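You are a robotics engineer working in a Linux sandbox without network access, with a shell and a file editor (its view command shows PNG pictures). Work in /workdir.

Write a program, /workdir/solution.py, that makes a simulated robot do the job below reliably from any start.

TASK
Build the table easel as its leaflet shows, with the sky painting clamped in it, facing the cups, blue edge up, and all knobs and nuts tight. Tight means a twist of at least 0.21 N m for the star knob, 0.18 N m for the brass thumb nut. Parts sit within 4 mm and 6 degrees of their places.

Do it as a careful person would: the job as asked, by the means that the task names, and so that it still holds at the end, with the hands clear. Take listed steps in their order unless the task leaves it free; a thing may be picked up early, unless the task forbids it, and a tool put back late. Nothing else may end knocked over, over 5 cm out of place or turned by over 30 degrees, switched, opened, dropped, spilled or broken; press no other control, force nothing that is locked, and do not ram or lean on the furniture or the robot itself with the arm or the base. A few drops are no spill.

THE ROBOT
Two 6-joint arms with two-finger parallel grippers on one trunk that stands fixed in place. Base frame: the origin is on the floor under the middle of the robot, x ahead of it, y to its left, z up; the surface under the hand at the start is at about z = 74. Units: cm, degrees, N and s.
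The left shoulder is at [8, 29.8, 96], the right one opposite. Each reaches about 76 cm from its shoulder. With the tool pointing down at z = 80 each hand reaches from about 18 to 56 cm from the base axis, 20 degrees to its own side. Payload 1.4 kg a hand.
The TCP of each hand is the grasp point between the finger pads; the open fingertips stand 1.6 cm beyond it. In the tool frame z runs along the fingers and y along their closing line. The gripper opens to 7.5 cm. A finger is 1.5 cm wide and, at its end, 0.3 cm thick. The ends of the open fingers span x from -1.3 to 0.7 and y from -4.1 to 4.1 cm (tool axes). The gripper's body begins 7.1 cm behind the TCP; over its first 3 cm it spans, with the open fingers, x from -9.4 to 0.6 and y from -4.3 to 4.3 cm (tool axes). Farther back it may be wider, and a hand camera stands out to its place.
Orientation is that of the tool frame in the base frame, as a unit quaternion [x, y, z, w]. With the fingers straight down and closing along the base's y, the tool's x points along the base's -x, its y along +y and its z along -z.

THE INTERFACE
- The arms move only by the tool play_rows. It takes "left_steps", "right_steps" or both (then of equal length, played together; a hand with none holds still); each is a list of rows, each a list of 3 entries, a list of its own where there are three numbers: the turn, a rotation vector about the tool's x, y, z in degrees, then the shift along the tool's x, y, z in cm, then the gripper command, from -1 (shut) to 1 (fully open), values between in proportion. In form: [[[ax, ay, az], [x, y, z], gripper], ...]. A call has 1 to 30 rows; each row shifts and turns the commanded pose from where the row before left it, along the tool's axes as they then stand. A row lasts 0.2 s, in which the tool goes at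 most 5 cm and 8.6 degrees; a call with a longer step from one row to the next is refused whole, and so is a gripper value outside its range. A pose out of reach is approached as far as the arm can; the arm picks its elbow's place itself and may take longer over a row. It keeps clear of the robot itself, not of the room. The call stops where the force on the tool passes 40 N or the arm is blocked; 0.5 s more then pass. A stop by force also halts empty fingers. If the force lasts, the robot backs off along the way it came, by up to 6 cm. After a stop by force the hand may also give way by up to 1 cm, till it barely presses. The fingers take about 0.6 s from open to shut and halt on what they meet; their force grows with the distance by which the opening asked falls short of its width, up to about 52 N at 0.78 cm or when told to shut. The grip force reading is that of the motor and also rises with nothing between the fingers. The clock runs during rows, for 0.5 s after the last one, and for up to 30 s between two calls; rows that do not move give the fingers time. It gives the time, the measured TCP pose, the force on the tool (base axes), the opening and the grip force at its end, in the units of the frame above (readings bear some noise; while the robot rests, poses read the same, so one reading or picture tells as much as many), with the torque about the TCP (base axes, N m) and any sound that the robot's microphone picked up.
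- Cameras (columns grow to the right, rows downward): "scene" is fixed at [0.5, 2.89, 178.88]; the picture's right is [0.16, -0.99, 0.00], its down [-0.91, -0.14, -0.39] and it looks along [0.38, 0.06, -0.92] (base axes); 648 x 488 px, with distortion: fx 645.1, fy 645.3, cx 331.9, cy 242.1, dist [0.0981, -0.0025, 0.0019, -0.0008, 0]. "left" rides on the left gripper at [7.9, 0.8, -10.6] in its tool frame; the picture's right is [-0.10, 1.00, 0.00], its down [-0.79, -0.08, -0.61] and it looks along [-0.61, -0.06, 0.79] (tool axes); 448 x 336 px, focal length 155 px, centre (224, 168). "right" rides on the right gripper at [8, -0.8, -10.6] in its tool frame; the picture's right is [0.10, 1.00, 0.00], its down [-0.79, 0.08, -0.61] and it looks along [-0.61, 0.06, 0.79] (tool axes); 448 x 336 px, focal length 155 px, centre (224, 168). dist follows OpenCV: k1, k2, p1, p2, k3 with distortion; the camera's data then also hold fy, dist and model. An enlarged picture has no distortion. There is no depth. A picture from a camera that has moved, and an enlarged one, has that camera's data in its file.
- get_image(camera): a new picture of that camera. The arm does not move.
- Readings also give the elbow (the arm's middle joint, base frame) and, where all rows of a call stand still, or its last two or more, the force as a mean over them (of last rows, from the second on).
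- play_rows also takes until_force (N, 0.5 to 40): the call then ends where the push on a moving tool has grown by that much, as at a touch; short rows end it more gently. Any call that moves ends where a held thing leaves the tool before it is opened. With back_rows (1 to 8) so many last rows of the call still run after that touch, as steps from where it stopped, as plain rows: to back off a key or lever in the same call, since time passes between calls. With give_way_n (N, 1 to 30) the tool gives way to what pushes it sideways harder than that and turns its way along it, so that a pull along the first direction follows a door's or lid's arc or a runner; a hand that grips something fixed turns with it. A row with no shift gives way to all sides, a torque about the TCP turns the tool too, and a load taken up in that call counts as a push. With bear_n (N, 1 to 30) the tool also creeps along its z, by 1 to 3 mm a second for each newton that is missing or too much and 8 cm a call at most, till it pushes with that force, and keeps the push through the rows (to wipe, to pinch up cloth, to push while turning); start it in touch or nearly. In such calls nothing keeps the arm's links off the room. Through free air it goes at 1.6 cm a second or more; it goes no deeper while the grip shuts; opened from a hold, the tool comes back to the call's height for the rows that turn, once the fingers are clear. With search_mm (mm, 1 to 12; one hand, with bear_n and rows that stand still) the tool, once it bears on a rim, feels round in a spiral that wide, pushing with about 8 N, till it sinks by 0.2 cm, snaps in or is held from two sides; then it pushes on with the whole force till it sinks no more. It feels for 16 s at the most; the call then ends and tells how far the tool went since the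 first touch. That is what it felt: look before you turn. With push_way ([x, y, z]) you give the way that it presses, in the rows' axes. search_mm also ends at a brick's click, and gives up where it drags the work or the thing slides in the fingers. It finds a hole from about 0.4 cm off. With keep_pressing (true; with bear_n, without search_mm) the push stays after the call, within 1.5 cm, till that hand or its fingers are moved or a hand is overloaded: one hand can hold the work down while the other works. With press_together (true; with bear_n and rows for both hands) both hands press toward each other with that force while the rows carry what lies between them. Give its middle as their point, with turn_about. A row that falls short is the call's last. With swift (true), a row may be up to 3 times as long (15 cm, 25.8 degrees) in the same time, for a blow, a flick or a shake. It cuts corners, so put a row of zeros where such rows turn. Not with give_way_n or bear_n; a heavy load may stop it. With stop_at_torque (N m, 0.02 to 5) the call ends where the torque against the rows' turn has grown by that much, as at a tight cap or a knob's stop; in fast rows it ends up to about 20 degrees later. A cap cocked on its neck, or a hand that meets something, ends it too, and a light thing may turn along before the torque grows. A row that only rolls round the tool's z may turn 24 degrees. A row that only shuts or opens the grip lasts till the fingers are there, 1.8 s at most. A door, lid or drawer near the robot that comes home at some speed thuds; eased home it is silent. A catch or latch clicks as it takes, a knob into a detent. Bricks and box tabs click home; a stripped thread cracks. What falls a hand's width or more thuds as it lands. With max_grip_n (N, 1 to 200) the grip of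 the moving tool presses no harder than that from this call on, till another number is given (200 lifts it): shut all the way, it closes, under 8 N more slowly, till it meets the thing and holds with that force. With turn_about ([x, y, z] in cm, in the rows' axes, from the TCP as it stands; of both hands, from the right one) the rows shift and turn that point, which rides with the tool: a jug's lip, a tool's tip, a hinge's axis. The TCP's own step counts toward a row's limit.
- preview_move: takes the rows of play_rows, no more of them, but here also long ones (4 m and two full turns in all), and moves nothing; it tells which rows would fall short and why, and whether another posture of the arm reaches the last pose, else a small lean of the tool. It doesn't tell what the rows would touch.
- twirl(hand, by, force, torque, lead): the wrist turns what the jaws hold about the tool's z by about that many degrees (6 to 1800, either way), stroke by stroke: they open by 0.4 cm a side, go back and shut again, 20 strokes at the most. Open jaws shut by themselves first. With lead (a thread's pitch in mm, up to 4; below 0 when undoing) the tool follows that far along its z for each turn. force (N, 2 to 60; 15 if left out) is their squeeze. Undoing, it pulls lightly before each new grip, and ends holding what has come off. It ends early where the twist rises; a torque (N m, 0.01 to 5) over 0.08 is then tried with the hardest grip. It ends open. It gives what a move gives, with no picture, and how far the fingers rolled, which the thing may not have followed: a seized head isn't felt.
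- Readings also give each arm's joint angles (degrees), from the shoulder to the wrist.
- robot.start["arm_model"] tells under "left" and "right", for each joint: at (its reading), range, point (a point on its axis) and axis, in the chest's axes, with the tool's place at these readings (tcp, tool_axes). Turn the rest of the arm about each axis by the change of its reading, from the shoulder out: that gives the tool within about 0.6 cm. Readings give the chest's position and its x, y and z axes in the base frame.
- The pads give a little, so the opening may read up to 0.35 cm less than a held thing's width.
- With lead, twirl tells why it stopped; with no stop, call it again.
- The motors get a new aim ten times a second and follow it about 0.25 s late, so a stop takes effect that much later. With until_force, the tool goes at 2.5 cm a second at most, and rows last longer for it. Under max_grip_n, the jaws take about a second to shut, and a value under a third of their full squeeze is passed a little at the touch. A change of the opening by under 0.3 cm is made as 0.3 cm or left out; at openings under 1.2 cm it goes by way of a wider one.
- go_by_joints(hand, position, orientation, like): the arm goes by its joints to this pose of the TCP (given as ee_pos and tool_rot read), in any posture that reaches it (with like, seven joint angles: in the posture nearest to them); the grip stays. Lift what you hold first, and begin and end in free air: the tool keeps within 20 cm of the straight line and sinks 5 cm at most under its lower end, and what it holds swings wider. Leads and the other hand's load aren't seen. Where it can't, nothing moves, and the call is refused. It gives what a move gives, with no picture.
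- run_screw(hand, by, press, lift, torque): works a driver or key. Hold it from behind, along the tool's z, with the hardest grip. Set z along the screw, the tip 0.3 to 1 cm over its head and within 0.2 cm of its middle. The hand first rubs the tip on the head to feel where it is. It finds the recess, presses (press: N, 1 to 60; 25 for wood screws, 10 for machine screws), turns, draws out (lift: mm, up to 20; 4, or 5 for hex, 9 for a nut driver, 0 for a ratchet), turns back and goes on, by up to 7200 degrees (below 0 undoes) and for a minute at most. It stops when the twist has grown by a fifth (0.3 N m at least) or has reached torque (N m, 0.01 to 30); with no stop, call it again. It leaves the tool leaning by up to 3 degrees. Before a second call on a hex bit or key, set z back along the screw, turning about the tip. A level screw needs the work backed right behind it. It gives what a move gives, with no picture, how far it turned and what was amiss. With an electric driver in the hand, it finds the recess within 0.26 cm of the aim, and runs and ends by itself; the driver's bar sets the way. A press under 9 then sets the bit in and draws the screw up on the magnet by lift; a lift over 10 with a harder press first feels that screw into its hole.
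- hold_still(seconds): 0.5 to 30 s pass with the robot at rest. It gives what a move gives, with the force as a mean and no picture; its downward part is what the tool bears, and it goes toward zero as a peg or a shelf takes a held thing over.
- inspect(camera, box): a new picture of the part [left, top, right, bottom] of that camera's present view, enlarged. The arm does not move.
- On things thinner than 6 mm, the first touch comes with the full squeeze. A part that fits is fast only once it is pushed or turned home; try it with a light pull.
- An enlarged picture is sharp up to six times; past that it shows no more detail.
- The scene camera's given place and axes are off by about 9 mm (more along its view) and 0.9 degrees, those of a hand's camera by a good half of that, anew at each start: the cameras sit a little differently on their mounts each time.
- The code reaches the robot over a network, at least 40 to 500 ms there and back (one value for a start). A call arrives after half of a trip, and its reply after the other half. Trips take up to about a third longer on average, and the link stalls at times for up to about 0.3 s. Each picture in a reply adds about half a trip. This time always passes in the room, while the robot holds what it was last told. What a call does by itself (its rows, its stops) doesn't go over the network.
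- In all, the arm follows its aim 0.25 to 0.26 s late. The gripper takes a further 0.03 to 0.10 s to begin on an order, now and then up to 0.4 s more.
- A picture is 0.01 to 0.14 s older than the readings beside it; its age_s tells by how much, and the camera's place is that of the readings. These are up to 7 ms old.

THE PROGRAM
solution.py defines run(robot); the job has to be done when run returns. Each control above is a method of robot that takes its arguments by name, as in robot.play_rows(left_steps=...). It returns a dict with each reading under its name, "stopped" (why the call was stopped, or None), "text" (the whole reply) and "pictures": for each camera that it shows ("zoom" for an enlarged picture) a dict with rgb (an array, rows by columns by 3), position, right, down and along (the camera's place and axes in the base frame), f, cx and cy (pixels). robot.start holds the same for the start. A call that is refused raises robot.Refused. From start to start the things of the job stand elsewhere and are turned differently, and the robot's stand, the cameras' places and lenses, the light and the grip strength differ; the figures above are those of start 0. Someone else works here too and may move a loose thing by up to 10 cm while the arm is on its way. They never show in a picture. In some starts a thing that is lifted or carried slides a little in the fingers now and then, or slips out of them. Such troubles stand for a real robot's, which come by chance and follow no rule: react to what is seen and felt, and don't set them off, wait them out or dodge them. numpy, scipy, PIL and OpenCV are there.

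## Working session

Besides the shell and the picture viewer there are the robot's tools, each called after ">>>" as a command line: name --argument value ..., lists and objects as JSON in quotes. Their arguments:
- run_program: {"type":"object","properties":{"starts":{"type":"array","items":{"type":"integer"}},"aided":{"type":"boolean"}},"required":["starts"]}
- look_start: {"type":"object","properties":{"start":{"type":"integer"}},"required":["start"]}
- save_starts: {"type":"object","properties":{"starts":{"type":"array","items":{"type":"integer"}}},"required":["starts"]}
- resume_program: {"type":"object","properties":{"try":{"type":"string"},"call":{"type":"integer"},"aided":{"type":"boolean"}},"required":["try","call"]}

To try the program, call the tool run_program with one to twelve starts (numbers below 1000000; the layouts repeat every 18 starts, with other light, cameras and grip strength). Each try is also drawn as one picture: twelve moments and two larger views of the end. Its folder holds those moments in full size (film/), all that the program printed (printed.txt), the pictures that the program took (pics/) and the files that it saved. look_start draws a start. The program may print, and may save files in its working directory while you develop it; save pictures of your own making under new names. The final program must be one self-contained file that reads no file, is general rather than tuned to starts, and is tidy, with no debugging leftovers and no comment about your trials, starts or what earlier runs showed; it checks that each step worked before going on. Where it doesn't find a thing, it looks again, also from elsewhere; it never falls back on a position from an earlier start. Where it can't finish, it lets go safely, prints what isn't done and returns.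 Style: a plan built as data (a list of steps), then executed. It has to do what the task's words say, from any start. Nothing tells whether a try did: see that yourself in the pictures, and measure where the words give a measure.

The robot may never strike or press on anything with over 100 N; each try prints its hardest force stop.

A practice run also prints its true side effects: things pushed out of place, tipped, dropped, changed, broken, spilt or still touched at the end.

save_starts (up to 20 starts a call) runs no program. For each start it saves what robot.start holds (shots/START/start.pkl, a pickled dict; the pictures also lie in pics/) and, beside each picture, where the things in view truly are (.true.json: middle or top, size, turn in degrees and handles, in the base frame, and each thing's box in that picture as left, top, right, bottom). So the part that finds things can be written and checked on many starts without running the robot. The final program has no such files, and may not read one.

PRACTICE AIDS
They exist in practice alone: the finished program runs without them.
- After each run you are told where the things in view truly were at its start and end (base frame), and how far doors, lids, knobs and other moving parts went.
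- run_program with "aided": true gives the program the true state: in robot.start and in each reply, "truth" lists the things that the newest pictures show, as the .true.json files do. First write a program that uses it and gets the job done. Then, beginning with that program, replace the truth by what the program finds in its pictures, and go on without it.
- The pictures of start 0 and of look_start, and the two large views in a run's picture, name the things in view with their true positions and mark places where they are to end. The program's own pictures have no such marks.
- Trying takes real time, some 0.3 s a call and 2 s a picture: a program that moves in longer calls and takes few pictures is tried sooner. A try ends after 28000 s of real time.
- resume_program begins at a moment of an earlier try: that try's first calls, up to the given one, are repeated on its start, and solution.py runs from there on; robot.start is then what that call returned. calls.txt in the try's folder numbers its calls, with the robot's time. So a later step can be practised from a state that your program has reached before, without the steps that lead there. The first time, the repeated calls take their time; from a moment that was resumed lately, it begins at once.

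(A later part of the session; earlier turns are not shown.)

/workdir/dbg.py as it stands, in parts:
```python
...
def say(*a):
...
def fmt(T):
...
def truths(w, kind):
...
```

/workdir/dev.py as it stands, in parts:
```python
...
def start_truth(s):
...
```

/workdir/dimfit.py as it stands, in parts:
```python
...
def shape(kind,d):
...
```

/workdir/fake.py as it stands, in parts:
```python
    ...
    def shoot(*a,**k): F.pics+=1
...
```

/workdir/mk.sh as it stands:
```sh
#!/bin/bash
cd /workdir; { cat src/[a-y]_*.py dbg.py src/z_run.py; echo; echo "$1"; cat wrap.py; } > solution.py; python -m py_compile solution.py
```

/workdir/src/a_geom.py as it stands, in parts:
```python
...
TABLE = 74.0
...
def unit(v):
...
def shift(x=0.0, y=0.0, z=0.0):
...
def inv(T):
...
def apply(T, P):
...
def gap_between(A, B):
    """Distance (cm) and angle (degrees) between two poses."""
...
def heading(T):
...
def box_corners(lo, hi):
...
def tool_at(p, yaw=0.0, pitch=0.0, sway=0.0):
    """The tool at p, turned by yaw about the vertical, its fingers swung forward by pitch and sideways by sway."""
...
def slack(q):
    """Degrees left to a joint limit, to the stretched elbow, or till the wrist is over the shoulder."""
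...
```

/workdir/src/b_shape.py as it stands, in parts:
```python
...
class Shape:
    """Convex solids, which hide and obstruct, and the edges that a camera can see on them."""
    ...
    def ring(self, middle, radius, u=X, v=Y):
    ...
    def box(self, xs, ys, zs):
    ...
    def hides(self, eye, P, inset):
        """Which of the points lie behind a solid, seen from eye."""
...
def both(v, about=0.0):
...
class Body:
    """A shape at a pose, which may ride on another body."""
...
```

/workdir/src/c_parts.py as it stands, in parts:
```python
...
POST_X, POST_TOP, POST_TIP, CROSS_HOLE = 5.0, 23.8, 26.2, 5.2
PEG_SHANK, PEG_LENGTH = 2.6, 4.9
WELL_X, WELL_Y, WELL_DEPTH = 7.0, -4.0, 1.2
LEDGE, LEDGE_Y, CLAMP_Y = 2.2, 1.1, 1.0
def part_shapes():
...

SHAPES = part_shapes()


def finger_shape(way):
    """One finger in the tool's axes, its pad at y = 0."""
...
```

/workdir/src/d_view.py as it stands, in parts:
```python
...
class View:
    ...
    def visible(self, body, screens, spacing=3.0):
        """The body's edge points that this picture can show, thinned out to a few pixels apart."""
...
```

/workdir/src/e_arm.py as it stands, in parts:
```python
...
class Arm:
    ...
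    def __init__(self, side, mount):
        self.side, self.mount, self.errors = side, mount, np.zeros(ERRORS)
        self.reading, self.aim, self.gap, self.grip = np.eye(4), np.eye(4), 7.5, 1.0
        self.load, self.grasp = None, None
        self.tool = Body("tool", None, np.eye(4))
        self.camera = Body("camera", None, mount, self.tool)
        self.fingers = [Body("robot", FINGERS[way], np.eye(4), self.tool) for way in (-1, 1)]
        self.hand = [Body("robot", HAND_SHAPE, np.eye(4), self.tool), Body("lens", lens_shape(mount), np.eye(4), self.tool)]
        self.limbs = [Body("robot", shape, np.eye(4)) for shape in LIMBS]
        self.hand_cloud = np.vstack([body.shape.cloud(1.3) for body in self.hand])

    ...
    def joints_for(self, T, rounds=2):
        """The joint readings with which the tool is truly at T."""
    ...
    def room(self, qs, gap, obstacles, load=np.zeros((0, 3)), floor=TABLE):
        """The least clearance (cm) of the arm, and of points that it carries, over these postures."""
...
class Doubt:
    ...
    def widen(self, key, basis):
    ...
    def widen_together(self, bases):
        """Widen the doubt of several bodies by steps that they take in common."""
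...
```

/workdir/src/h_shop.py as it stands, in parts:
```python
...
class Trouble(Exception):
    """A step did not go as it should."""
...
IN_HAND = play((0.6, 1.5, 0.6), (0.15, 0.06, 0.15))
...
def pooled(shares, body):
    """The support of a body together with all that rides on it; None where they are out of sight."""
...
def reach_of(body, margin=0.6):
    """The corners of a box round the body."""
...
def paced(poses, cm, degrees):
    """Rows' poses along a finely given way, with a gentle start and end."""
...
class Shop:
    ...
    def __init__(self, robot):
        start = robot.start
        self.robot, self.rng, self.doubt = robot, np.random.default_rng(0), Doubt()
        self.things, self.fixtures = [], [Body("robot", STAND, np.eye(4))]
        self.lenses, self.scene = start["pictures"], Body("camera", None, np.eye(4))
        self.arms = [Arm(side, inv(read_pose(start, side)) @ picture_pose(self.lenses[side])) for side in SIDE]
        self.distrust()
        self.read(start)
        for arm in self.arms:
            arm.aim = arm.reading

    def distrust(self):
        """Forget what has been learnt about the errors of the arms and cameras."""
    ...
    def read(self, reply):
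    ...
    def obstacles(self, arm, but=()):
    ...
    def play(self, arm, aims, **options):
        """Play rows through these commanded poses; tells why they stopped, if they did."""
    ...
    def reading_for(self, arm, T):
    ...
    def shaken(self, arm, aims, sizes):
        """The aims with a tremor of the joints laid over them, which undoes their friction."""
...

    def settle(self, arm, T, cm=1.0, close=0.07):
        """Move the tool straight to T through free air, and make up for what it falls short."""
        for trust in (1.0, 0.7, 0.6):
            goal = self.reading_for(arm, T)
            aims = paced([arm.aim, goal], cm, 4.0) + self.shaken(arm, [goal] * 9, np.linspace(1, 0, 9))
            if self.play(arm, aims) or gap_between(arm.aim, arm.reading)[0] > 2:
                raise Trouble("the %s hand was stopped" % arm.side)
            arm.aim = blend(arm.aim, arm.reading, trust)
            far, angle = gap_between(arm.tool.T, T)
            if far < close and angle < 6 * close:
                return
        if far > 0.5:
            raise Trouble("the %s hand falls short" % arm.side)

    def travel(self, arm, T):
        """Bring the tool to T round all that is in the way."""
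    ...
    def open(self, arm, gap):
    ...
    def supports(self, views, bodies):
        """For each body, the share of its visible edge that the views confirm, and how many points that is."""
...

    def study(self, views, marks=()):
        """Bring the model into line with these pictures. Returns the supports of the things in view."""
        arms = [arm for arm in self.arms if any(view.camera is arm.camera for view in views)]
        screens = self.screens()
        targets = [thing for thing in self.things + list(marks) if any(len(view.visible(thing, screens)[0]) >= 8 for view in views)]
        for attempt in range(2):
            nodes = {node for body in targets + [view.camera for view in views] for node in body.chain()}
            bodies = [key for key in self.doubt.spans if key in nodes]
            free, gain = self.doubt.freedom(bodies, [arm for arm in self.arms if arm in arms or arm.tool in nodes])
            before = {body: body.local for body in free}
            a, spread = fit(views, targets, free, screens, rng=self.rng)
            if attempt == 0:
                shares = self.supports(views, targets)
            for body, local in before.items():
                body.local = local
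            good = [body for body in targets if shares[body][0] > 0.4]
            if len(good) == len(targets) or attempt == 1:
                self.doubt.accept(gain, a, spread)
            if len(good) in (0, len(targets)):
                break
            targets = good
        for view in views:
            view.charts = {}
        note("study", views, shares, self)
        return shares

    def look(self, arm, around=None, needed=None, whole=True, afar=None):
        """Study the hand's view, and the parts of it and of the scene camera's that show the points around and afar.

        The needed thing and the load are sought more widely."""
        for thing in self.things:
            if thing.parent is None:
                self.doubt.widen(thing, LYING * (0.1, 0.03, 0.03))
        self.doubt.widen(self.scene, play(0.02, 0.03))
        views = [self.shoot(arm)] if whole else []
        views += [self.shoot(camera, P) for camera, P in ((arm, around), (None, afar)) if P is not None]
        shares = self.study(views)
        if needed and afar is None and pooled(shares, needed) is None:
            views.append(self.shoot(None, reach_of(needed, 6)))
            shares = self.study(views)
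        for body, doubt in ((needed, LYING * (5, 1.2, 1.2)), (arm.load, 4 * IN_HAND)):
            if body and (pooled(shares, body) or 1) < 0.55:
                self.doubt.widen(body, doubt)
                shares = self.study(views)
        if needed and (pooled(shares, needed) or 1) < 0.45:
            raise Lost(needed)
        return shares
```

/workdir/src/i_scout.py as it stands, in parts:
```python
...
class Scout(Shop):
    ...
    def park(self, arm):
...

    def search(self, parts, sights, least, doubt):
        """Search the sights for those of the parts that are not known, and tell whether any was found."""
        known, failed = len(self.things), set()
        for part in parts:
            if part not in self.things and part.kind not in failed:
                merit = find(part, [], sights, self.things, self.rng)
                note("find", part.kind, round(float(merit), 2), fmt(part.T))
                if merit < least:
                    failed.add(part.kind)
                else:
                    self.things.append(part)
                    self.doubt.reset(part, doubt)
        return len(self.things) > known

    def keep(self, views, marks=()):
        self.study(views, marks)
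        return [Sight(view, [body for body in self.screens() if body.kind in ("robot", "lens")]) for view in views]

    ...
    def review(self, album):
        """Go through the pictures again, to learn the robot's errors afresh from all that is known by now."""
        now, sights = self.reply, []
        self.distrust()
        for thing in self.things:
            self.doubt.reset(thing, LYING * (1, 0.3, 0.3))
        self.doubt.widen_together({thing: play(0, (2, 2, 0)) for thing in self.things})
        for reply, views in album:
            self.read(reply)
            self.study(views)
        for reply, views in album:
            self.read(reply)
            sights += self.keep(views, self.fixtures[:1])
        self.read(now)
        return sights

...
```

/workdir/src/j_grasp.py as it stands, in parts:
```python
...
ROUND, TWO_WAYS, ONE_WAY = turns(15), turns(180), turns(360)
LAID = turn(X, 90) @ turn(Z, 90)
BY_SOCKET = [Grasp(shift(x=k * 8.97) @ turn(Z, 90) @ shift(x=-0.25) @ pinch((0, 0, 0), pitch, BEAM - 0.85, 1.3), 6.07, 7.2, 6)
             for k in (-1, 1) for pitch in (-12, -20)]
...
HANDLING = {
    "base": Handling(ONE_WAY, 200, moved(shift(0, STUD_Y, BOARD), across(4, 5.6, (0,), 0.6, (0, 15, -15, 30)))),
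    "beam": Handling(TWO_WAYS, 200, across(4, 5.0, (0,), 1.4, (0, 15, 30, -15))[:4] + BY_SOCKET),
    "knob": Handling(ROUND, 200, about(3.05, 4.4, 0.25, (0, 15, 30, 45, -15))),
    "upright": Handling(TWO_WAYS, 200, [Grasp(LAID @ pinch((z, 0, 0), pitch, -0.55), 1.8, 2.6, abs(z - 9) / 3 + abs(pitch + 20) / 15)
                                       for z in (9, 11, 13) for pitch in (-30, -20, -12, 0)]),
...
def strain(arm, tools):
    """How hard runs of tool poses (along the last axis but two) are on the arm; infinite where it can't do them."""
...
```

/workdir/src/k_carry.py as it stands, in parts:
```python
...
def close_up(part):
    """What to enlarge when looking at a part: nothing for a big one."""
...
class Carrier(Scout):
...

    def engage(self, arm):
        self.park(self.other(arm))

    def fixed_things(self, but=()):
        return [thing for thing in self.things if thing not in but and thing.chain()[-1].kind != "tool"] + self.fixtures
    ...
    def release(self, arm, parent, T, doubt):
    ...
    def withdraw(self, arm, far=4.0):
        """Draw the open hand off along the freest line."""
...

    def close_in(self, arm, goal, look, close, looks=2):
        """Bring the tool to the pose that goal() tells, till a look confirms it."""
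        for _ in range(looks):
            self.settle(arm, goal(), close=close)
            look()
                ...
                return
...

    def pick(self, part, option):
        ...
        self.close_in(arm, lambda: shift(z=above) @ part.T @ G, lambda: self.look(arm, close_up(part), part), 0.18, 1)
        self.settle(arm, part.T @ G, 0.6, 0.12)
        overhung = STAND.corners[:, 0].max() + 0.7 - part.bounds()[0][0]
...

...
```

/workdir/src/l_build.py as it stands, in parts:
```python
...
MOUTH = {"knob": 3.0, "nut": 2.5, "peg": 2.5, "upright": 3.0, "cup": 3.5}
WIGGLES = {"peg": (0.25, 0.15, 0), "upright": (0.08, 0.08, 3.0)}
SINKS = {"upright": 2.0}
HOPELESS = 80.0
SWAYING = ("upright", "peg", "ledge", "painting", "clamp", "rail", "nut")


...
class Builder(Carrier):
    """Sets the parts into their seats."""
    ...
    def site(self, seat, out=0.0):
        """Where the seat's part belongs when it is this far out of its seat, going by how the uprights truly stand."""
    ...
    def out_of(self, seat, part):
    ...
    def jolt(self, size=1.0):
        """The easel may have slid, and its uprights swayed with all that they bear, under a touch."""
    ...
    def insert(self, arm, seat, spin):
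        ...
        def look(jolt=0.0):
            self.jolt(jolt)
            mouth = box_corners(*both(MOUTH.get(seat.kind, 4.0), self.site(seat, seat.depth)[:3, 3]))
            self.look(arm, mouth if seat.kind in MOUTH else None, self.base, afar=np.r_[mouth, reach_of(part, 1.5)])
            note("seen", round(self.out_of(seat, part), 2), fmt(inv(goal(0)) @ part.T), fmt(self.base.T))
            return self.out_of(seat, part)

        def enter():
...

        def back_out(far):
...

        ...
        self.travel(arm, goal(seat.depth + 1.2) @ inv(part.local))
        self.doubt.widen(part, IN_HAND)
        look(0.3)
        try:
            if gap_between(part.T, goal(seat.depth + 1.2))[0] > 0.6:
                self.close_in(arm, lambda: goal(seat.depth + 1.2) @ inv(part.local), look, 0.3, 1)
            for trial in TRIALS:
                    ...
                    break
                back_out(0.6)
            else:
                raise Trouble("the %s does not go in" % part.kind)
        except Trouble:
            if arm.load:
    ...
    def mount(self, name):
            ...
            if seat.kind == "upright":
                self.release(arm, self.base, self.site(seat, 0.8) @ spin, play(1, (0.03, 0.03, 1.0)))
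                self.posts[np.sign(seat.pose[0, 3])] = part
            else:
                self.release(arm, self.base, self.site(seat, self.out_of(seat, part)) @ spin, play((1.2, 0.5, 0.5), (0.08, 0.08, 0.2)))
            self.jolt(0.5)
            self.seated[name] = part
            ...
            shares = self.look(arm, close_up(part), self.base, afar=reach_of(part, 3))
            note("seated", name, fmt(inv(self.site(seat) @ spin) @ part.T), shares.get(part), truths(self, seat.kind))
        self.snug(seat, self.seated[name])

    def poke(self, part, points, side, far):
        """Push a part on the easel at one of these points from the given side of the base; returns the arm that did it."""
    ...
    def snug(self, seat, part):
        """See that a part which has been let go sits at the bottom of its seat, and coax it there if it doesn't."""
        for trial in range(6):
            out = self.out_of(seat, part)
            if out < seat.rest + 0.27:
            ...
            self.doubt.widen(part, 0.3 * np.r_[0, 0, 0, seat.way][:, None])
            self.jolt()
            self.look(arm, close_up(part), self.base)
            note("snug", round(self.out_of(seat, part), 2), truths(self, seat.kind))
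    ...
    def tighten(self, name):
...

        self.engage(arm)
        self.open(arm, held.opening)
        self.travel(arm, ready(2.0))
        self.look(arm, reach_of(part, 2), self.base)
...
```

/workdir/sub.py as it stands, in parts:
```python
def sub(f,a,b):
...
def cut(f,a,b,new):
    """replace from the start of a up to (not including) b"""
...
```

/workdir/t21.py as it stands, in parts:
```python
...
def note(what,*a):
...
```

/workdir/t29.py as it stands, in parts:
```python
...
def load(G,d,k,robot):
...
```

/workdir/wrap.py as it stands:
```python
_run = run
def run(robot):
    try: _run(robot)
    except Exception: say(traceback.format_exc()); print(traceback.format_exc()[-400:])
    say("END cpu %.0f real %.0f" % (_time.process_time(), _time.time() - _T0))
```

```bash
cd /workdir; python - <<'E'
import pickle
f=open('/workdir/runs/034_start63/replies.pkl','rb'); n=-1; last=None
while True:
    try: a,k,r=pickle.load(f)
    except EOFError: break
    n+=1
    if n>=1104:
        t=[(t['centre'],t['tilt'],t['foot_top_z']) for t in r.get('truth',[]) if t['name']=='dipper cup' and t['centre'][0]<40 and t['centre'][2]>76]
        if t!=last: print(n,a,r.get('left_finger_gap'),r.get('right_finger_gap'),t)
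        last=t
E
grep -n "#11[01][0-9]" runs/034_start63/log.txt | grep -v study | cut -c1-170 | tail -12; grep "#11[12][0-9]" runs/034_start63/log.txt | grep study | cut -c1-40
```

```text
1104 play_rows 4.29 3.9 []
1133 play_rows 4.29 3.9 [([26.3, -19.6, 79.9], 0, [78.1, 81.6])]
1134 get_image None None [([26.3, -19.7, 79.9], 0, [78.2, 81.6])]
1136 play_rows 4.29 3.9 [([32.9, 5.4, 80.0], 1, [78.3, 81.8])]
1137 play_rows 4.29 3.9 [([33.0, 5.4, 79.3], 1, [77.6, 81.1])]
1139 inspect None None [([33.0, 5.5, 79.3], 1, [77.6, 81.1])]
1140 inspect None None [([33.0, 5.5, 79.3], 1, [77.6, 81.0])]
1141 play_rows 4.29 3.9 [([33.2, 5.4, 78.2], 1, [76.5, 80.0])]
1142 play_rows 4.29 3.9 [([33.2, 5.5, 78.0], 1, [76.3, 79.7])]
1146 play_rows 4.29 3.9 [([33.0, 5.3, 78.0], 1, [76.2, 79.7])]
1148 inspect None None [([33.0, 5.3, 78.0], 1, [76.3, 79.7])]
1150 play_rows 4.29 3.9 [([33.0, 5.3, 76.8], 1, [75.1, 78.5])]
1152 inspect None None [([33.1, 5.3, 76.8], 1, [75.1, 78.5])]
1153 inspect None None [([33.1, 5.3, 76.8], 1, [75.1, 78.6])]
1154 play_rows 4.29 3.9 [([33.1, 5.3, 76.7], 0, [75.0, 78.4])]
1371:2388 #1103   play l 10  [42.02 15.96 80.25] F [-2.2, 0.0, -0.8] M [0.01, 0.0, 0.06] gap 4.29 
1372:2391 #1104   play l 10  [41.85 15.98 80.1 ] F [1.1, -0.4, -1.2] M [0.0, 0.06, 0.01] gap 4.29 
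1374:2391 #1107 seen 1.55 [-0.04 -0.03  1.55] [0.2 0.1 0.2] [40.18  8.09 74.  ] [  -0.    -0.  -128.9]
1375:2391 #1107 align [ 0.02 -0.04 -0.02] [-0.2  0.1 -0. ]
1376:2396 #1108   play l 12  [41.72 16.09 78.89] F [-5.1, 1.9, 4.2] M [-0.04, -0.08, 0.01] gap 4.29 
1377:2396 #1108 entry [0. 0.] 0.3999999999999999 0.3483125762974025 [-0.24 -0.05  0.35] [-0.1  0.5 -0. ]
1379:2396 #1111 seen 0.4 [-0.28 -0.01  0.4 ] [-0.1  0.5 -0. ] [40.18  8.05 74.  ] [  -0.   -0. -129.]
1380:2402 #1112   play l 8  [41.93 15.87 78.35] F [-3.4, 1.9, 4.1] M [-0.05, -0.09, -0.01] gap 4.29 
1381:2402 #1112 down -0.2 [ 0.04 -0.06 -0.14] [-0.2  0.1 -0.3]
1384:2402 #1115 seen 0.19 [0.41 0.03 0.19] [ 0.6 -2.1 -0.2] [40.16  8.02 74.  ] [  -0.   -0. -129.]
1385:2406 #1116   play l 1  [41.97 15.88 78.26] F [-1.1, 0.6, -1.1] M [0.01, -0.06, 0.0] gap 5.49 
1386:2408 #1117   play l 6  [41.  16.7 82.1] F [3.1, -1.5, -2.5] M [-0.06, -0.07, 0.06] gap 5.49 
2396 #1111   study 309 base 0.81/734 bea
2402 #1115   study 310 base 0.83/776 bea
2402 #1115   study 311 base 0.84/776 bea
2408 #1120   study 312 base 0.86/768 bea
2424 #1125   study 313 cup 0.94/260
2432 #1129   study 314 cup 0.94/256
```

```bash
cd /workdir; python mont.py tmp/a.png 1 1.1 runs/034_start63/v309.jpg runs/034_start63/v311.jpg runs/034_start63/v312.jpg; python - <<'E'
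import pickle
f=open('/workdir/runs/034_start63/replies.pkl','rb'); n=-1; last=None
while True:
    try: a,k,r=pickle.load(f)
    except EOFError: break
    n+=1
    if 1100<=n<=1122:
        t=[(t['centre'],t['tilt'],t['foot_top_z']) for t in r.get('truth',[]) if t['name']=='dipper cup' and t['centre'][1]>0]
        if t!=last: print(n,a,t)
        last=t
E
```

```text
1100 get_image [([41.6, 16.2, 78.9], 1, [77.2, 80.6])]
1103 play_rows [([41.9, 16.1, 78.2], 0, [76.4, 79.9])]
1104 play_rows [([41.7, 16.2, 78.0], 1, [76.3, 79.8])]
1108 play_rows [([41.8, 16.2, 77.0], 9, [74.8, 79.1])]
```

View /workdir/tmp/a.png

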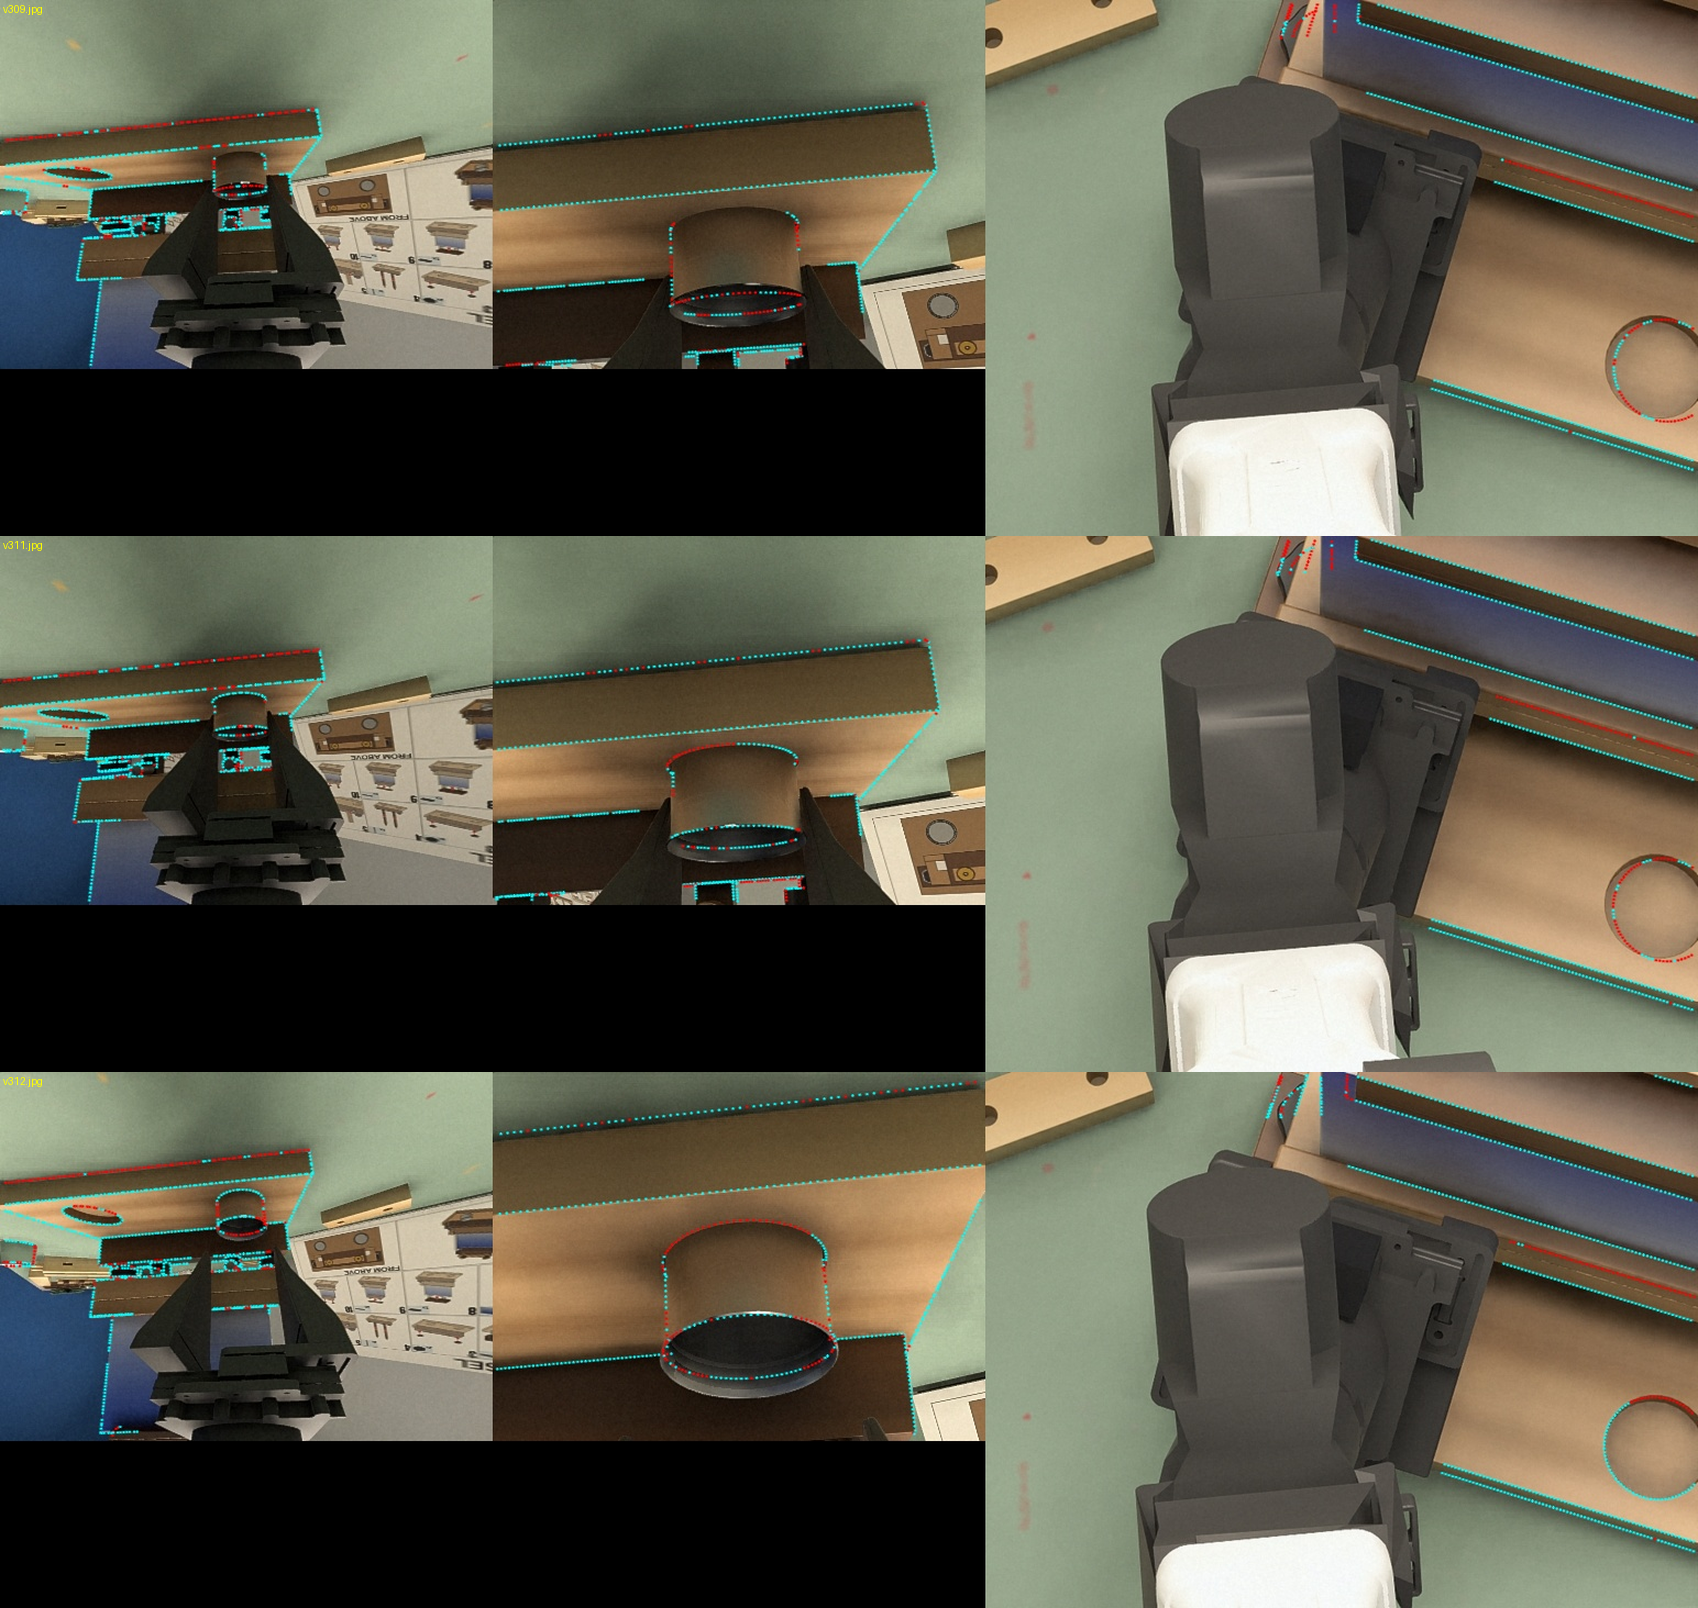

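```bash
cd /workdir; cat sub.py; cat > ed1.py <<'E'
exec(open('sub.py').read())
sub('c_', 'WELL_X, WELL_Y, WELL_DEPTH = 7.0, -4.0, 1.2', 'WELL_X, WELL_Y, WELL_DEPTH = 7.0, -4.0, 1.0')
sub('e_', 'self.load, self.grasp = None, None', 'self.load, self.grasp, self.watching = None, None, False')
# study with a given list of bodies
sub('h_', '''    def study(self, views, marks=()):
        """Bring the model into line with these pictures. Returns the supports of the things in view."""''',
'''    def study(self, views, marks):
        """Bring the model into line with what these pictures show of the marks. Returns the supports of those in view."""''')
sub('h_', 'targets = [thing for thing in self.things + list(marks) if any(len(view.visible(thing, screens)[0]) >= 8 for view in views)]',
 'targets = [mark for mark in marks if any(len(view.visible(mark, screens)[0]) >= 8 for view in views)]')
sub('h_', '''        views += [self.shoot(camera, P) for camera, P in ((arm, around), (None, afar)) if P is not None]
        shares = self.study(views)
        if needed and afar is None and pooled(shares, needed) is None:
            views.append(self.shoot(None, reach_of(needed, 6)))
            shares = self.study(views)
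''', '''        second = self.other(arm) if self.other(arm).watching else None
        views += [self.shoot(camera, P) for camera, P in ((arm, around), (second, afar)) if P is not None]
        marks = self.things + arm.fingers * (arm.load is None)
        shares = self.study(views, marks)
        if needed and afar is None and pooled(shares, needed) is None:
            views.append(self.shoot(None, reach_of(needed, 6)))
            shares = self.study(views, marks)
''')
sub('h_', '''                self.doubt.widen(body, doubt)
                shares = self.study(views)''', '''                self.doubt.widen(body, doubt)
                shares = self.study(views, marks)''')
sub('h_', "and the parts of it and of the scene camera's that show the points around and afar.", "and the parts of it and of a second camera's that show the points around and afar.")
sub('h_', '''        arm.aim = arm.reading
        aims = []
''', '''        arm.aim, arm.watching, aims = arm.reading, False, []
''')
sub('h_', '''    def settle(self, arm, T, cm=1.0, close=0.07):
        """Move the tool straight to T through free air, and make up for what it falls short."""
        for trust in (1.0, 0.7, 0.6):
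            goal = self.reading_for(arm, T)
            aims = paced([arm.aim, goal], cm, 4.0) + self.shaken(arm, [goal] * 9, np.linspace(1, 0, 9))
            if self.play(arm, aims) or gap_between(arm.aim, arm.reading)[0] > 2:
                raise Trouble("the %s hand was stopped" % arm.side)
''', '''    def settle(self, arm, T, cm=1.0, close=0.07, lag=2.0):
        """Move the tool straight to T through free air, and make up for what it falls short, unless that is over the lag."""
        start = arm.aim
        for trust in (1.0, 0.7, 0.6):
            goal = self.reading_for(arm, T)
            aims = paced([arm.aim, goal], cm, 4.0) + self.shaken(arm, [goal] * 9, np.linspace(1, 0, 9))
            if self.play(arm, aims) or gap_between(arm.aim, arm.reading)[0] > lag:
                self.play(arm, paced([arm.aim, start], cm, 4.0))
                raise Trouble("the %s hand was stopped" % arm.side)
''')
sub('i_', '''        self.study(views, marks)
        return''', '''        self.study(views, self.things + list(marks))
        return''')
sub('i_', '''        self.doubt.widen_together({thing: play(0, (2, 2, 0)) for thing in self.things})
        for reply, views in album:
            self.read(reply)
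            self.study(views)
''', '''        self.doubt.widen_together({thing: play(0, (2, 2, 0)) for thing in self.things})
        for arm in self.arms:
            self.study([view for _, views in album for view in views if view.camera is arm.camera], arm.fingers)
        for reply, views in album:
            self.read(reply)
            self.study(views, self.things)
''')
sub('i_', '''                    self.study(views)
''', '''                    self.study(views, self.things)
''')
sub('i_', '''    def search(self, parts''', '''    def watch(self, arm, point):
        """Post the other hand where its camera sees the point from another side than this arm's does, if it can."""
        other, eye = self.other(arm), arm.camera.T[:3, 3]
        rays = WATCHES[:, :3, :3] @ other.camera.local[:3, :3] @ GAZES.T
        posts = [(abs(ray @ unit(point - eye)) + far / 50, shift(*(point - far * ray - T[:3, :3] @ other.camera.local[:3, 3])) @ T)
                 for T, some in zip(WATCHES, rays) for ray in some.T for far in (20, 25, 31, 38)]
        costs = np.array([cost for cost, _ in posts]) + strain(other, np.array([[T] for _, T in posts])) / 25
        round_about = point + 1.4 * np.array([X, Y, -X, -Y, Z]) + 0.3 * Z
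        screens = [body for body in self.obstacles(other, [arm.load]) if isinstance(body.shape, Shape)]
        for k in np.argsort(costs)[:min(400, np.isfinite(costs).sum())]:
            T, q = posts[k][1], other.joints_for(posts[k][1], 1)
            eye = (T @ other.camera.local)[:3, 3]
            if slack(q) > 3 and other.room([q], other.gap, self.obstacles(other), floor=TABLE + 1) > 2.7 and sum(np.any(
                    [body.shape.hides(apply(inv(body.T), eye), apply(inv(body.T), round_about), 0.05) for body in screens], 0)) < 2:
                note("watch", round(costs[k], 2), fmt(T), eye - point)
                self.travel(other, T)
                self.look(other)
                other.watching = True
                return

    def search(self, parts''')
sub('i_', 'KIT = (', '''WATCHES = np.array([tool_at((0, 0, 0), yaw, pitch) for yaw in range(-150, 151, 15) for pitch in (-25, -10, 5, 20)])
GAZES = unit([(0, -0.55, 1), (-0.6, -0.4, 1), (0.6, -0.4, 1)])
KIT = (''')
# opening only in the clear
sub('k_', '''    def close_in(self, arm''', '''    def spread(self, arm, gap):
        """Make an arm ready for work, with the fingers set to this gap where they meet nothing."""
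        for _ in range(3):
            if min(arm.room([arm.q], width, self.obstacles(arm)) for width in np.linspace(arm.gap, gap, 4)) < 0.7:
                self.withdraw(arm, 2.5)
        self.park(self.other(arm))
        before = arm.gap
        self.open(arm, gap)
        if abs(arm.gap - gap) > 0.5:
            self.open(arm, before)
            self.withdraw(arm)
            raise Trouble("something is in the %s fingers' way" % arm.side)

    def close_in(self, arm''')
sub('k_', '''    def engage(self, arm):
        self.park(self.other(arm))

''', '')
sub('k_', '''        self.engage(arm)
        self.open(arm, held.opening)
''', '''        self.spread(arm, held.opening)
''')
sub('k_', '''        self.engage(arm)
        self.open(arm, 0.0)
''', '''        self.spread(arm, 0.0)
''')
sub('l_', '''        self.engage(arm)
        self.open(arm, held.opening)
''', '''        self.spread(arm, held.opening)
''')
sub('k_', 'self.settle(arm, part.T @ G, 0.6, 0.12)', 'self.settle(arm, part.T @ G, 0.6, 0.12, 0.65)')
sub('j_', '6.07, 7.2, 6)', '6.07, 7.5, 6)')
E
python ed1.py
```

```text
def sub(f,a,b):
    import glob
    p=glob.glob('/workdir/src/'+f+'*')[0]; s=open(p).read(); assert s.count(a)==1,(f,a,s.count(a)); open(p,'w').write(s.replace(a,b))
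def cut(f,a,b,new):
    """replace from the start of a up to (not including) b"""
    import glob
    p=glob.glob('/workdir/src/'+f+'*')[0]; s=open(p).read(); assert s.count(a)==1,(f,a,s.count(a)); i=s.index(a); j=s.index(b,i+1) if b else len(s); open(p,'w').write(s[:i]+new+s[j:])
```

```bash
cd /workdir; cat > ed2.py <<'E'
exec(open('sub.py').read())
sub('c_', '''SHAPES = part_shapes()
''', '''SHAPES = part_shapes()
CROSS_RINGS = Shape().ring((0, -0.9, CROSS_HOLE), 0.41, X, Z).ring((0, 0.9, CROSS_HOLE), 0.41, X, Z)
CROSS_RINGS.box(both(0.4), both(0.4), both(0.4, CROSS_HOLE))
''')
sub('l_', '''SINKS = {"upright": 2.0}
''', '''SINKS = {"upright": 2.0}
WATCHED = ("upright", "peg", "cup")
PRESS = {"ledge": [(x, -2.3, 3.97) for x in (0, -3, 3)], "clamp": [(0, CLAMP_Y, 2.3)], "cup": [apply(T, (2.1, 0, 3.4)) for T in ROUND[::2]]}
''')
sub('l_', '''            self.jolt(jolt)
            mouth = box_corners(*both(MOUTH.get(seat.kind, 4.0), self.site(seat, seat.depth)[:3, 3]))
            self.look(arm, mouth if seat.kind in MOUTH else None, self.base, afar=np.r_[mouth, reach_of(part, 1.5)])
''', '''            self.jolt(jolt)
            self.doubt.widen(part, jolt * play((0, 6 if seat.kind == "cup" else 1, 0), 0.02))
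            mouth = box_corners(*both(MOUTH.get(seat.kind, 4.0), self.site(seat, seat.depth)[:3, 3]))
            near = seat.kind in MOUTH and self.other(arm).watching
            self.look(arm, mouth if seat.kind in MOUTH else None, self.base, afar=mouth if near else np.r_[mouth, reach_of(part, 1.5)])
''')
sub('l_', '''        self.doubt.widen(part, IN_HAND)
        look(0.3)
''', '''        self.doubt.widen(part, IN_HAND)
        if seat.kind in WATCHED:
            self.watch(arm, self.site(seat, seat.depth)[:3, 3])
        look(0.3)
''')
sub('l_', '''                back_out(0.6)
            else:''', '''                back_out(0.6)
                if not self.other(arm).watching:
                    self.watch(arm, self.site(seat, seat.depth)[:3, 3])
            else:''')
sub('l_', '''                self.release(arm, self.base, self.site(seat, 0.8) @ spin, play(1, (0.03, 0.03, 1.0)))
''', '''                self.release(arm, self.base, self.site(seat) @ spin, play(1, 0.03))
''')
sub('l_', '''                self.release(arm, self.base, self.site(seat, self.out_of(seat, part)) @ spin, play((1.2, 0.5, 0.5), (0.08, 0.08, 0.2)))
''', '''                tilts = (4, 4, 0) if seat.kind == "cup" else (1.2, 0.5, 0.5)
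                self.release(arm, self.base, self.site(seat, self.out_of(seat, part)) @ spin, play(tilts, (0.08, 0.08, 0.2)))
''')
sub('l_', '''shares.get(part), truths(self, seat.kind))
''', '''shares.get(part), truths(self, seat.kind))
            if seat.kind == "upright" and not self.bottomed(arm, part):
                self.poke(part, [(0, 0, POST_TIP)], Z, 0.15)
''')
sub('l_', '''    def poke(self, part''', '''    def bottomed(self, arm, post):
        """Whether an upright's cross hole shows where it is when the foot stands on the socket's bottom."""
        hole = Body("hole", CROSS_RINGS, np.eye(4), post)
        share = self.supports([self.shoot(arm, reach_of(hole, 2))], [hole])[hole]
        note("hole", share)
        return share[0] > 0.35

    def poke(self, part''')
cut('l_', '''        for trial in range(6):
            out = self.out_of(seat, part)''', '''            self.jolt()
            self.look(arm, close_up(part), self.base)''', '''        points = np.array(PRESS.get(seat.kind, [(0, 0, part.shape.corners[:, 2].max())]))
        for trial in range(6):
            proud = (apply(inv(self.site(seat, seat.rest)) @ part.T, points) - points)[:, 2]
            if proud.max() < 0.27:
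                return
            if seat.kind == "clamp" and trial % 3 != 2:
                arm = self.poke(self.seated["painting"], [(x, -0.9, z) for z in (9.5, 8) for x in (0, -4, 4)], -Y, 0.9 + 0.15 * trial)
            else:
                arm = self.poke(part, points[proud > 0.8 * proud.max()], seat.way, proud.max() + 0.15)
            self.doubt.widen(part, np.c_[0.3 * np.r_[0, 0, 0, seat.way], play((4, 4, 0)) * (seat.kind == "cup")])
''')
E
python ed2.py; python - <<'E'
exec(open('/workdir/dev.py').read())
for s in range(18):
    b=[b for b in start_truth(s) if b.kind=='base'][0]; print(s,b.T[:2,3],round(heading(b.T)),end=' | ')
E
cat fake.py allfake.sh
```

```text
0 [33.2 14.8] -94 | 1 [38.9 10.4] 95 | 2 [44.5 22.2] -91 | 3 [43.8 15. ] -90 | 4 [39.1  7.6] -91 | 5 [44.   7.3] -89 | 6 [39.9 11.4] -89 | 7 [30.4 21.2] -87 | 8 [42.3 16.6] -85 | 9 [44.1 16.3] -88 | 10 [38.5  2.8] 92 | 11 [30.1  7.1] -88 | 12 [40.6 16.6] -91 | 13 [40.5  3.1] -96 | 14 [36.2  4. ] -91 | 15 [43.8  5. ] -90 | 16 [38.7 16.4] -84 | 17 [45.4  5.9] -89 | """python fake.py layouts... : runs solution.py on a kinematic robot whose world is the program's own model"""
import sys,os,pickle,json,time,re,numpy as np
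def run(s,code):
    os.makedirs('/workdir/tmp/fake%d'%s,exist_ok=True); os.chdir('/workdir/tmp/fake%d'%s)
    G={'__name__':'sol'}; exec(compile(code,'solution.py','exec'),G); G['truths']=lambda *a:[]
    R=G['Rotation']
    class Fake:
        Refused=type('Refused',(Exception,),{})
        def __init__(f):
            f.start=pickle.load(open('/workdir/shots/%d/start.pkl'%s,'rb'))
            f.r={k:v for k,v in f.start.items() if k not in('pictures','truth')}; f.T={h:G['read_pose'](f.start,h) for h in('left','right')}; f.n=0; f.pics=0
        def play_rows(f,**k):
            G['_C'][0]+=1; f.r['stopped']=None; f.r['text']=''; m=3 if k.get('swift') else 1; f.r['time']+=.8; W=G['W']
            for h in f.T:
                rows=k.get(h+'_steps',[]); assert len(rows)<=30
                if 'stop_at_torque' in k and rows and min(W.out_of(G['SEATS'][n],p) for n,p in W.seated.items() if p.parent.kind=='tool')<0.03:
                    f.r['stopped']='torque'; rows=rows[:2]
                for a,b,g in rows:
                    assert np.linalg.norm(a)<8.61*m and np.linalg.norm(b)<5*m,(a,b)
                    f.T[h]=f.T[h]@G['twist'](np.r_[np.radians(a),b]); f.r[h+'_finger_gap']=3.75*(1+g) if g>-1 else W.__dict__.get('width',0); f.r['time']+=.2
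                    q=G['inverse'](h,f.T[h])
                    if G['slack'](q)<-1: G['say']('LIMIT',h,q.round())
                f.r[h+'_ee_pos']=f.T[h][:3,3].round(4).tolist(); f.r[h+'_tool_rot']=R.from_matrix(f.T[h][:3,:3]).as_quat().tolist()
            return dict(f.r)
    F=Fake(); B=G['Builder']; clasp=B.clasp; opn=B.open
    def begin(robot): G['W']=B(robot); return G['W']
    def checkpoint(w,k,step): G['say']('STEP',k,step[0],step[1] if len(step)>1 and isinstance(step[1],str) else '','cpu %.0f'%(time.process_time()-c)); return k<=int(os.environ.get('UPTO',99))
    G['begin']=begin; G['checkpoint']=checkpoint
    def fclasp(self,arm,part,held,*a,**k): self.width=held.width; return clasp(self,arm,part,held,*a,**k)
    def fopen(self,arm,gap): self.width=0; return opn(self,arm,gap)
    def shoot(*a,**k): F.pics+=1
    def survey(w):
        parts,clutter=pickle.load(open('/workdir/tmp/world%d.pkl'%s,'rb'))
        for b,(kind,T) in zip(w.parts,parts): b.local=T; w.things.append(b); w.doubt.reset(b,G['LYING'])
        w.clutter=G['Clutter'].__new__(G['Clutter']); w.clutter.__dict__.update(clutter); w.fixtures[1:]=[G['Body']('clutter',w.clutter,np.eye(4))]
        for arm in w.arms: w.park(arm)
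    rel=B.release
    def frel(self,arm,parent,T,doubt):
        part=arm.load; rel(self,arm,parent,T,doubt)
        if part.kind=='upright' and parent: part.local[2,3]=G['FOOT']
    B.release=frel
    B.clasp=fclasp; B.open=fopen; B.shoot=shoot; B.survey=survey
    B.study=lambda self,views,targets=None,**k:{t:(1.0,100) for t in self.things}
    if os.path.exists('/workdir/hook.py'): exec(open('/workdir/hook.py').read(),G)
    t=time.time(); c=time.process_time(); G['run'](F); G['_LOG'].close()
    L=open('log.txt').read().split('\n'); print('==',s,'%.0fs'%(time.time()-t),'sim %.0f pics %d calls %d'%(F.r['time'],F.pics,G['_C'][0]))
    keep=os.environ.get('K','TROUBLE|Error|File|LIMIT')
    print('\n'.join(l[:170] for l in L if re.search(keep,l) and '  play' not in l and 'turned' not in l),flush=True)
    return G
if __name__=='__main__':
    code=open('/workdir/solution.py').read()
    for s in sys.argv[1:]: G=run(int(s),code)
export OMP_NUM_THREADS=1; cd /workdir; L="${@:-0 1 2 3 4 5 6 7 8 9 10 11 12 13 14 15 16 17}"; echo $L | tr ' ' '\n' | xargs -P 2 -I{} sh -c 'python fake.py {} > tmp/f{}.txt 2>&1'; for s in $L; do cat tmp/f$s.txt | uniq -f2 | head -${N:-12}; done
```

```bash
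cd /workdir; sed -i 's/    B.clasp=fclasp; /    B.bottomed=lambda *a:True; B.clasp=fclasp; /' fake.py; cat > bench1.py <<'E'
PLAN = [("survey",), ("mount", "foot beam"), ("mount", "right upright"), ("mount", "left upright"), ("mount", "left cup"), ("mount", "right cup"), ("stand_clear",)]
HANDLING["cup"] = HANDLING["cup"]._replace(squeeze=30)
_feed = Builder.feed
def feed(self, arm, goal, start, end, rows, wiggle=(0, 0, 0)):
    if arm.load.kind != "upright" or rows != 26: return _feed(self, arm, goal, start, end, rows, wiggle)
    for a, b in ((start, 3.7), (3.7, 3.35)):
        _feed(self, arm, goal, a, b, 8)
        r = fmt(inv(goal(0)) @ arm.load.T)
        self.jolt(0.3); self.doubt.widen(arm.load, play((0, 0.5, 0), 0.02))
        mouth = box_corners(*both(3.0, goal(3.6)[:3, 3]))
        self.look(arm, mouth, self.base, afar=mouth)
        say("step", b, "read", r, "seen", fmt(inv(goal(0)) @ arm.load.T), self.reply[arm.side + "_wrist_force"])
    _feed(self, arm, goal, 3.35, end, 12)
Builder.feed = feed
E
./mk.sh; K="TROUBLE|Error|File|LIMIT|watch" ./allfake.sh 0 9; ./mk.sh "$(cat bench1.py)";  K="TROUBLE|Error|File|LIMIT|watch|choose|shift" ./allfake.sh 0 6 12 8
```

```text
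done
== 0 49s sim 1428 pics 349 calls 517
 478 #183 watch 1.14 [49.13  1.79 90.33] [-61.7 148.9  10.9] [  0.71 -17.23  18.1 ]
 542 #201 watch 1.52 [41.2   0.69 99.75] [-41.5 155.1   7.3] [ -5.74 -25.58  27.51]
 600 #216 watch 1.08 [40.91 -4.95 96.28] [-20.9 158.8   3.7] [ -9.92 -18.94  22.44]
 665 #232 watch 0.95 [32.29  3.36 94.29] [ -59.8 -144.5  -13.3] [ -7.14 -15.1   26.12]
1334 #491 watch 0.47 [27.64 30.3  79.82] [  59.8 -144.5   13.3] [-4.64  9.74 16.84]
1392 #508 watch 1.69 [40.59 -3.41 92.77] [ -78.7 -136.3  -17.5] [ 3.89 -7.65 29.79]
done
== 9 51s sim 1415 pics 346 calls 510
 434 #168 watch 0.51 [45.01 -6.79 90.34] [-41.5 155.1   7.3] [ -3.8  -16.83  18.09]
 487 #182 watch 0.79 [46.6  -3.82 94.68] [-20.9 158.8   3.7] [ -9.95 -18.94  22.43]
 548 #197 watch 0.52 [34.06 -5.7  85.03] [ -78.7 -136.3  -17.5] [-6.98 -8.2  16.85]
 615 #214 watch 1.01 [50.88 22.64 91.98] [ 41.5 155.1  -7.3] [-3.76 16.85 18.08]
1324 #485 watch 1.05 [23.03  7.85 94.89] [-116.4  116.4   20.5] [-17.54 -21.16  26.24]
1389 #503 watch 0.78 [ 35.82 -12.09  96.14] [-41.5 155.1   7.3] [ -5.77 -25.59  27.5 ]
done
== 0 6s sim 276 pics 104 calls 86
  10 #2 choose beam 8.7 left 4
  48 #17 choose upright 1.8 left 1
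  73 #25 watch 0.79 [47.59 -0.8  94.68] [-81.  140.4  14.3] [  6.38 -20.41  22.44]
  99 #33 choose upright 4.0 left 0
 135 #44 watch 1.24 [31.3  -0.6  98.47] [-157.2   65.1   27.7] [  2.59 -27.37  26.23]
 163 #53 choose cup 1.3 right 1
 199 #62 watch 0.44 [32.03 32.51 81.32] [  22.2 -168.6    1.9] [-3.48  9.6  17.2 ]
 215 #68 choose cup 5.2 left 5
done
== 6 4s sim 270 pics 102 calls 84
  10 #2 choose beam 0.7 left 0
  52 #17 choose upright 1.3 left 2
  75 #24 watch 0.87 [49.31 -4.91 90.33] [-41.5 155.1   7.3] [ -3.76 -16.83  18.1 ]
 101 #32 choose upright 2.8 left 1
 134 #41 watch 1.36 [47.1  -3.66 99.75] [-41.5 155.1   7.3] [ -5.71 -25.58  27.52]
 160 #49 choose cup 0.5 right 0
 187 #57 watch 0.56 [36.63 28.81 79.83] [  40.3 -150.3    8.9] [-1.94 10.61 16.84]
 201 #62 choose cup 0.7 right 0
 240 #75 watch 1.28 [34.58 23.14 96.2 ] [ 20.9 158.8  -3.7] [-12.16  23.23  27.5 ]
done
== 12 5s sim 301 pics 104 calls 91
  10 #2 shift beam left 4 [30. 51. 74.] [0. 0. 0.]
  41 #13 choose beam 0.5 left 0
  79 #27 choose upright 1.4 left 1
 102 #34 watch 1.06 [48.6  -3.12 94.71] [-41.5 155.1   7.3] [ -4.74 -20.87  22.42]
 128 #42 choose upright 7.5 left 1
 162 #51 watch 1.52 [32.94  3.99 98.56] [ -78.7 -136.3  -17.5] [-13.26 -15.54  32.04]
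 188 #59 choose cup 0.9 left 0
 220 #68 watch 1.08 [30.67  3.82 94.94] [-157.2   65.1   27.7] [  2.52 -27.36  26.25]
 237 #74 choose cup 1.1 left 1
 273 #84 watch 0.87 [44.63 -8.07 96.18] [-61.7 148.9  10.9] [  1.01 -26.22  27.49]
done
== 8 4s sim 300 pics 107 calls 93
  10 #2 choose beam 0.7 left 0
  51 #17 choose upright 4.3 left 6
  74 #24 watch 1.28 [46.77 -3.39 94.74] [-20.9 158.8   3.7] [ -9.9  -18.98  22.42]
 100 #32 shift upright left 3 [27.  12.2 74.9] [-90.  -0.  -0.]
 143 #45 choose upright 1.8 left 0
 165 #53 watch 1.65 [33.79  4.3  98.51] [ -78.7 -136.3  -17.5] [-13.3  -15.63  31.98]
 191 #61 choose cup 1.3 left 0
 220 #69 watch 1.31 [22.22  8.9  95.  ] [-131.9  101.2   23.3] [-11.4  -24.96  26.29]
 237 #75 choose cup 0.8 left 0
 268 #84 watch 1.34 [ 42.16 -10.11  96.2 ] [-41.5 155.1   7.3] [ -5.7  -25.62  27.48]
```

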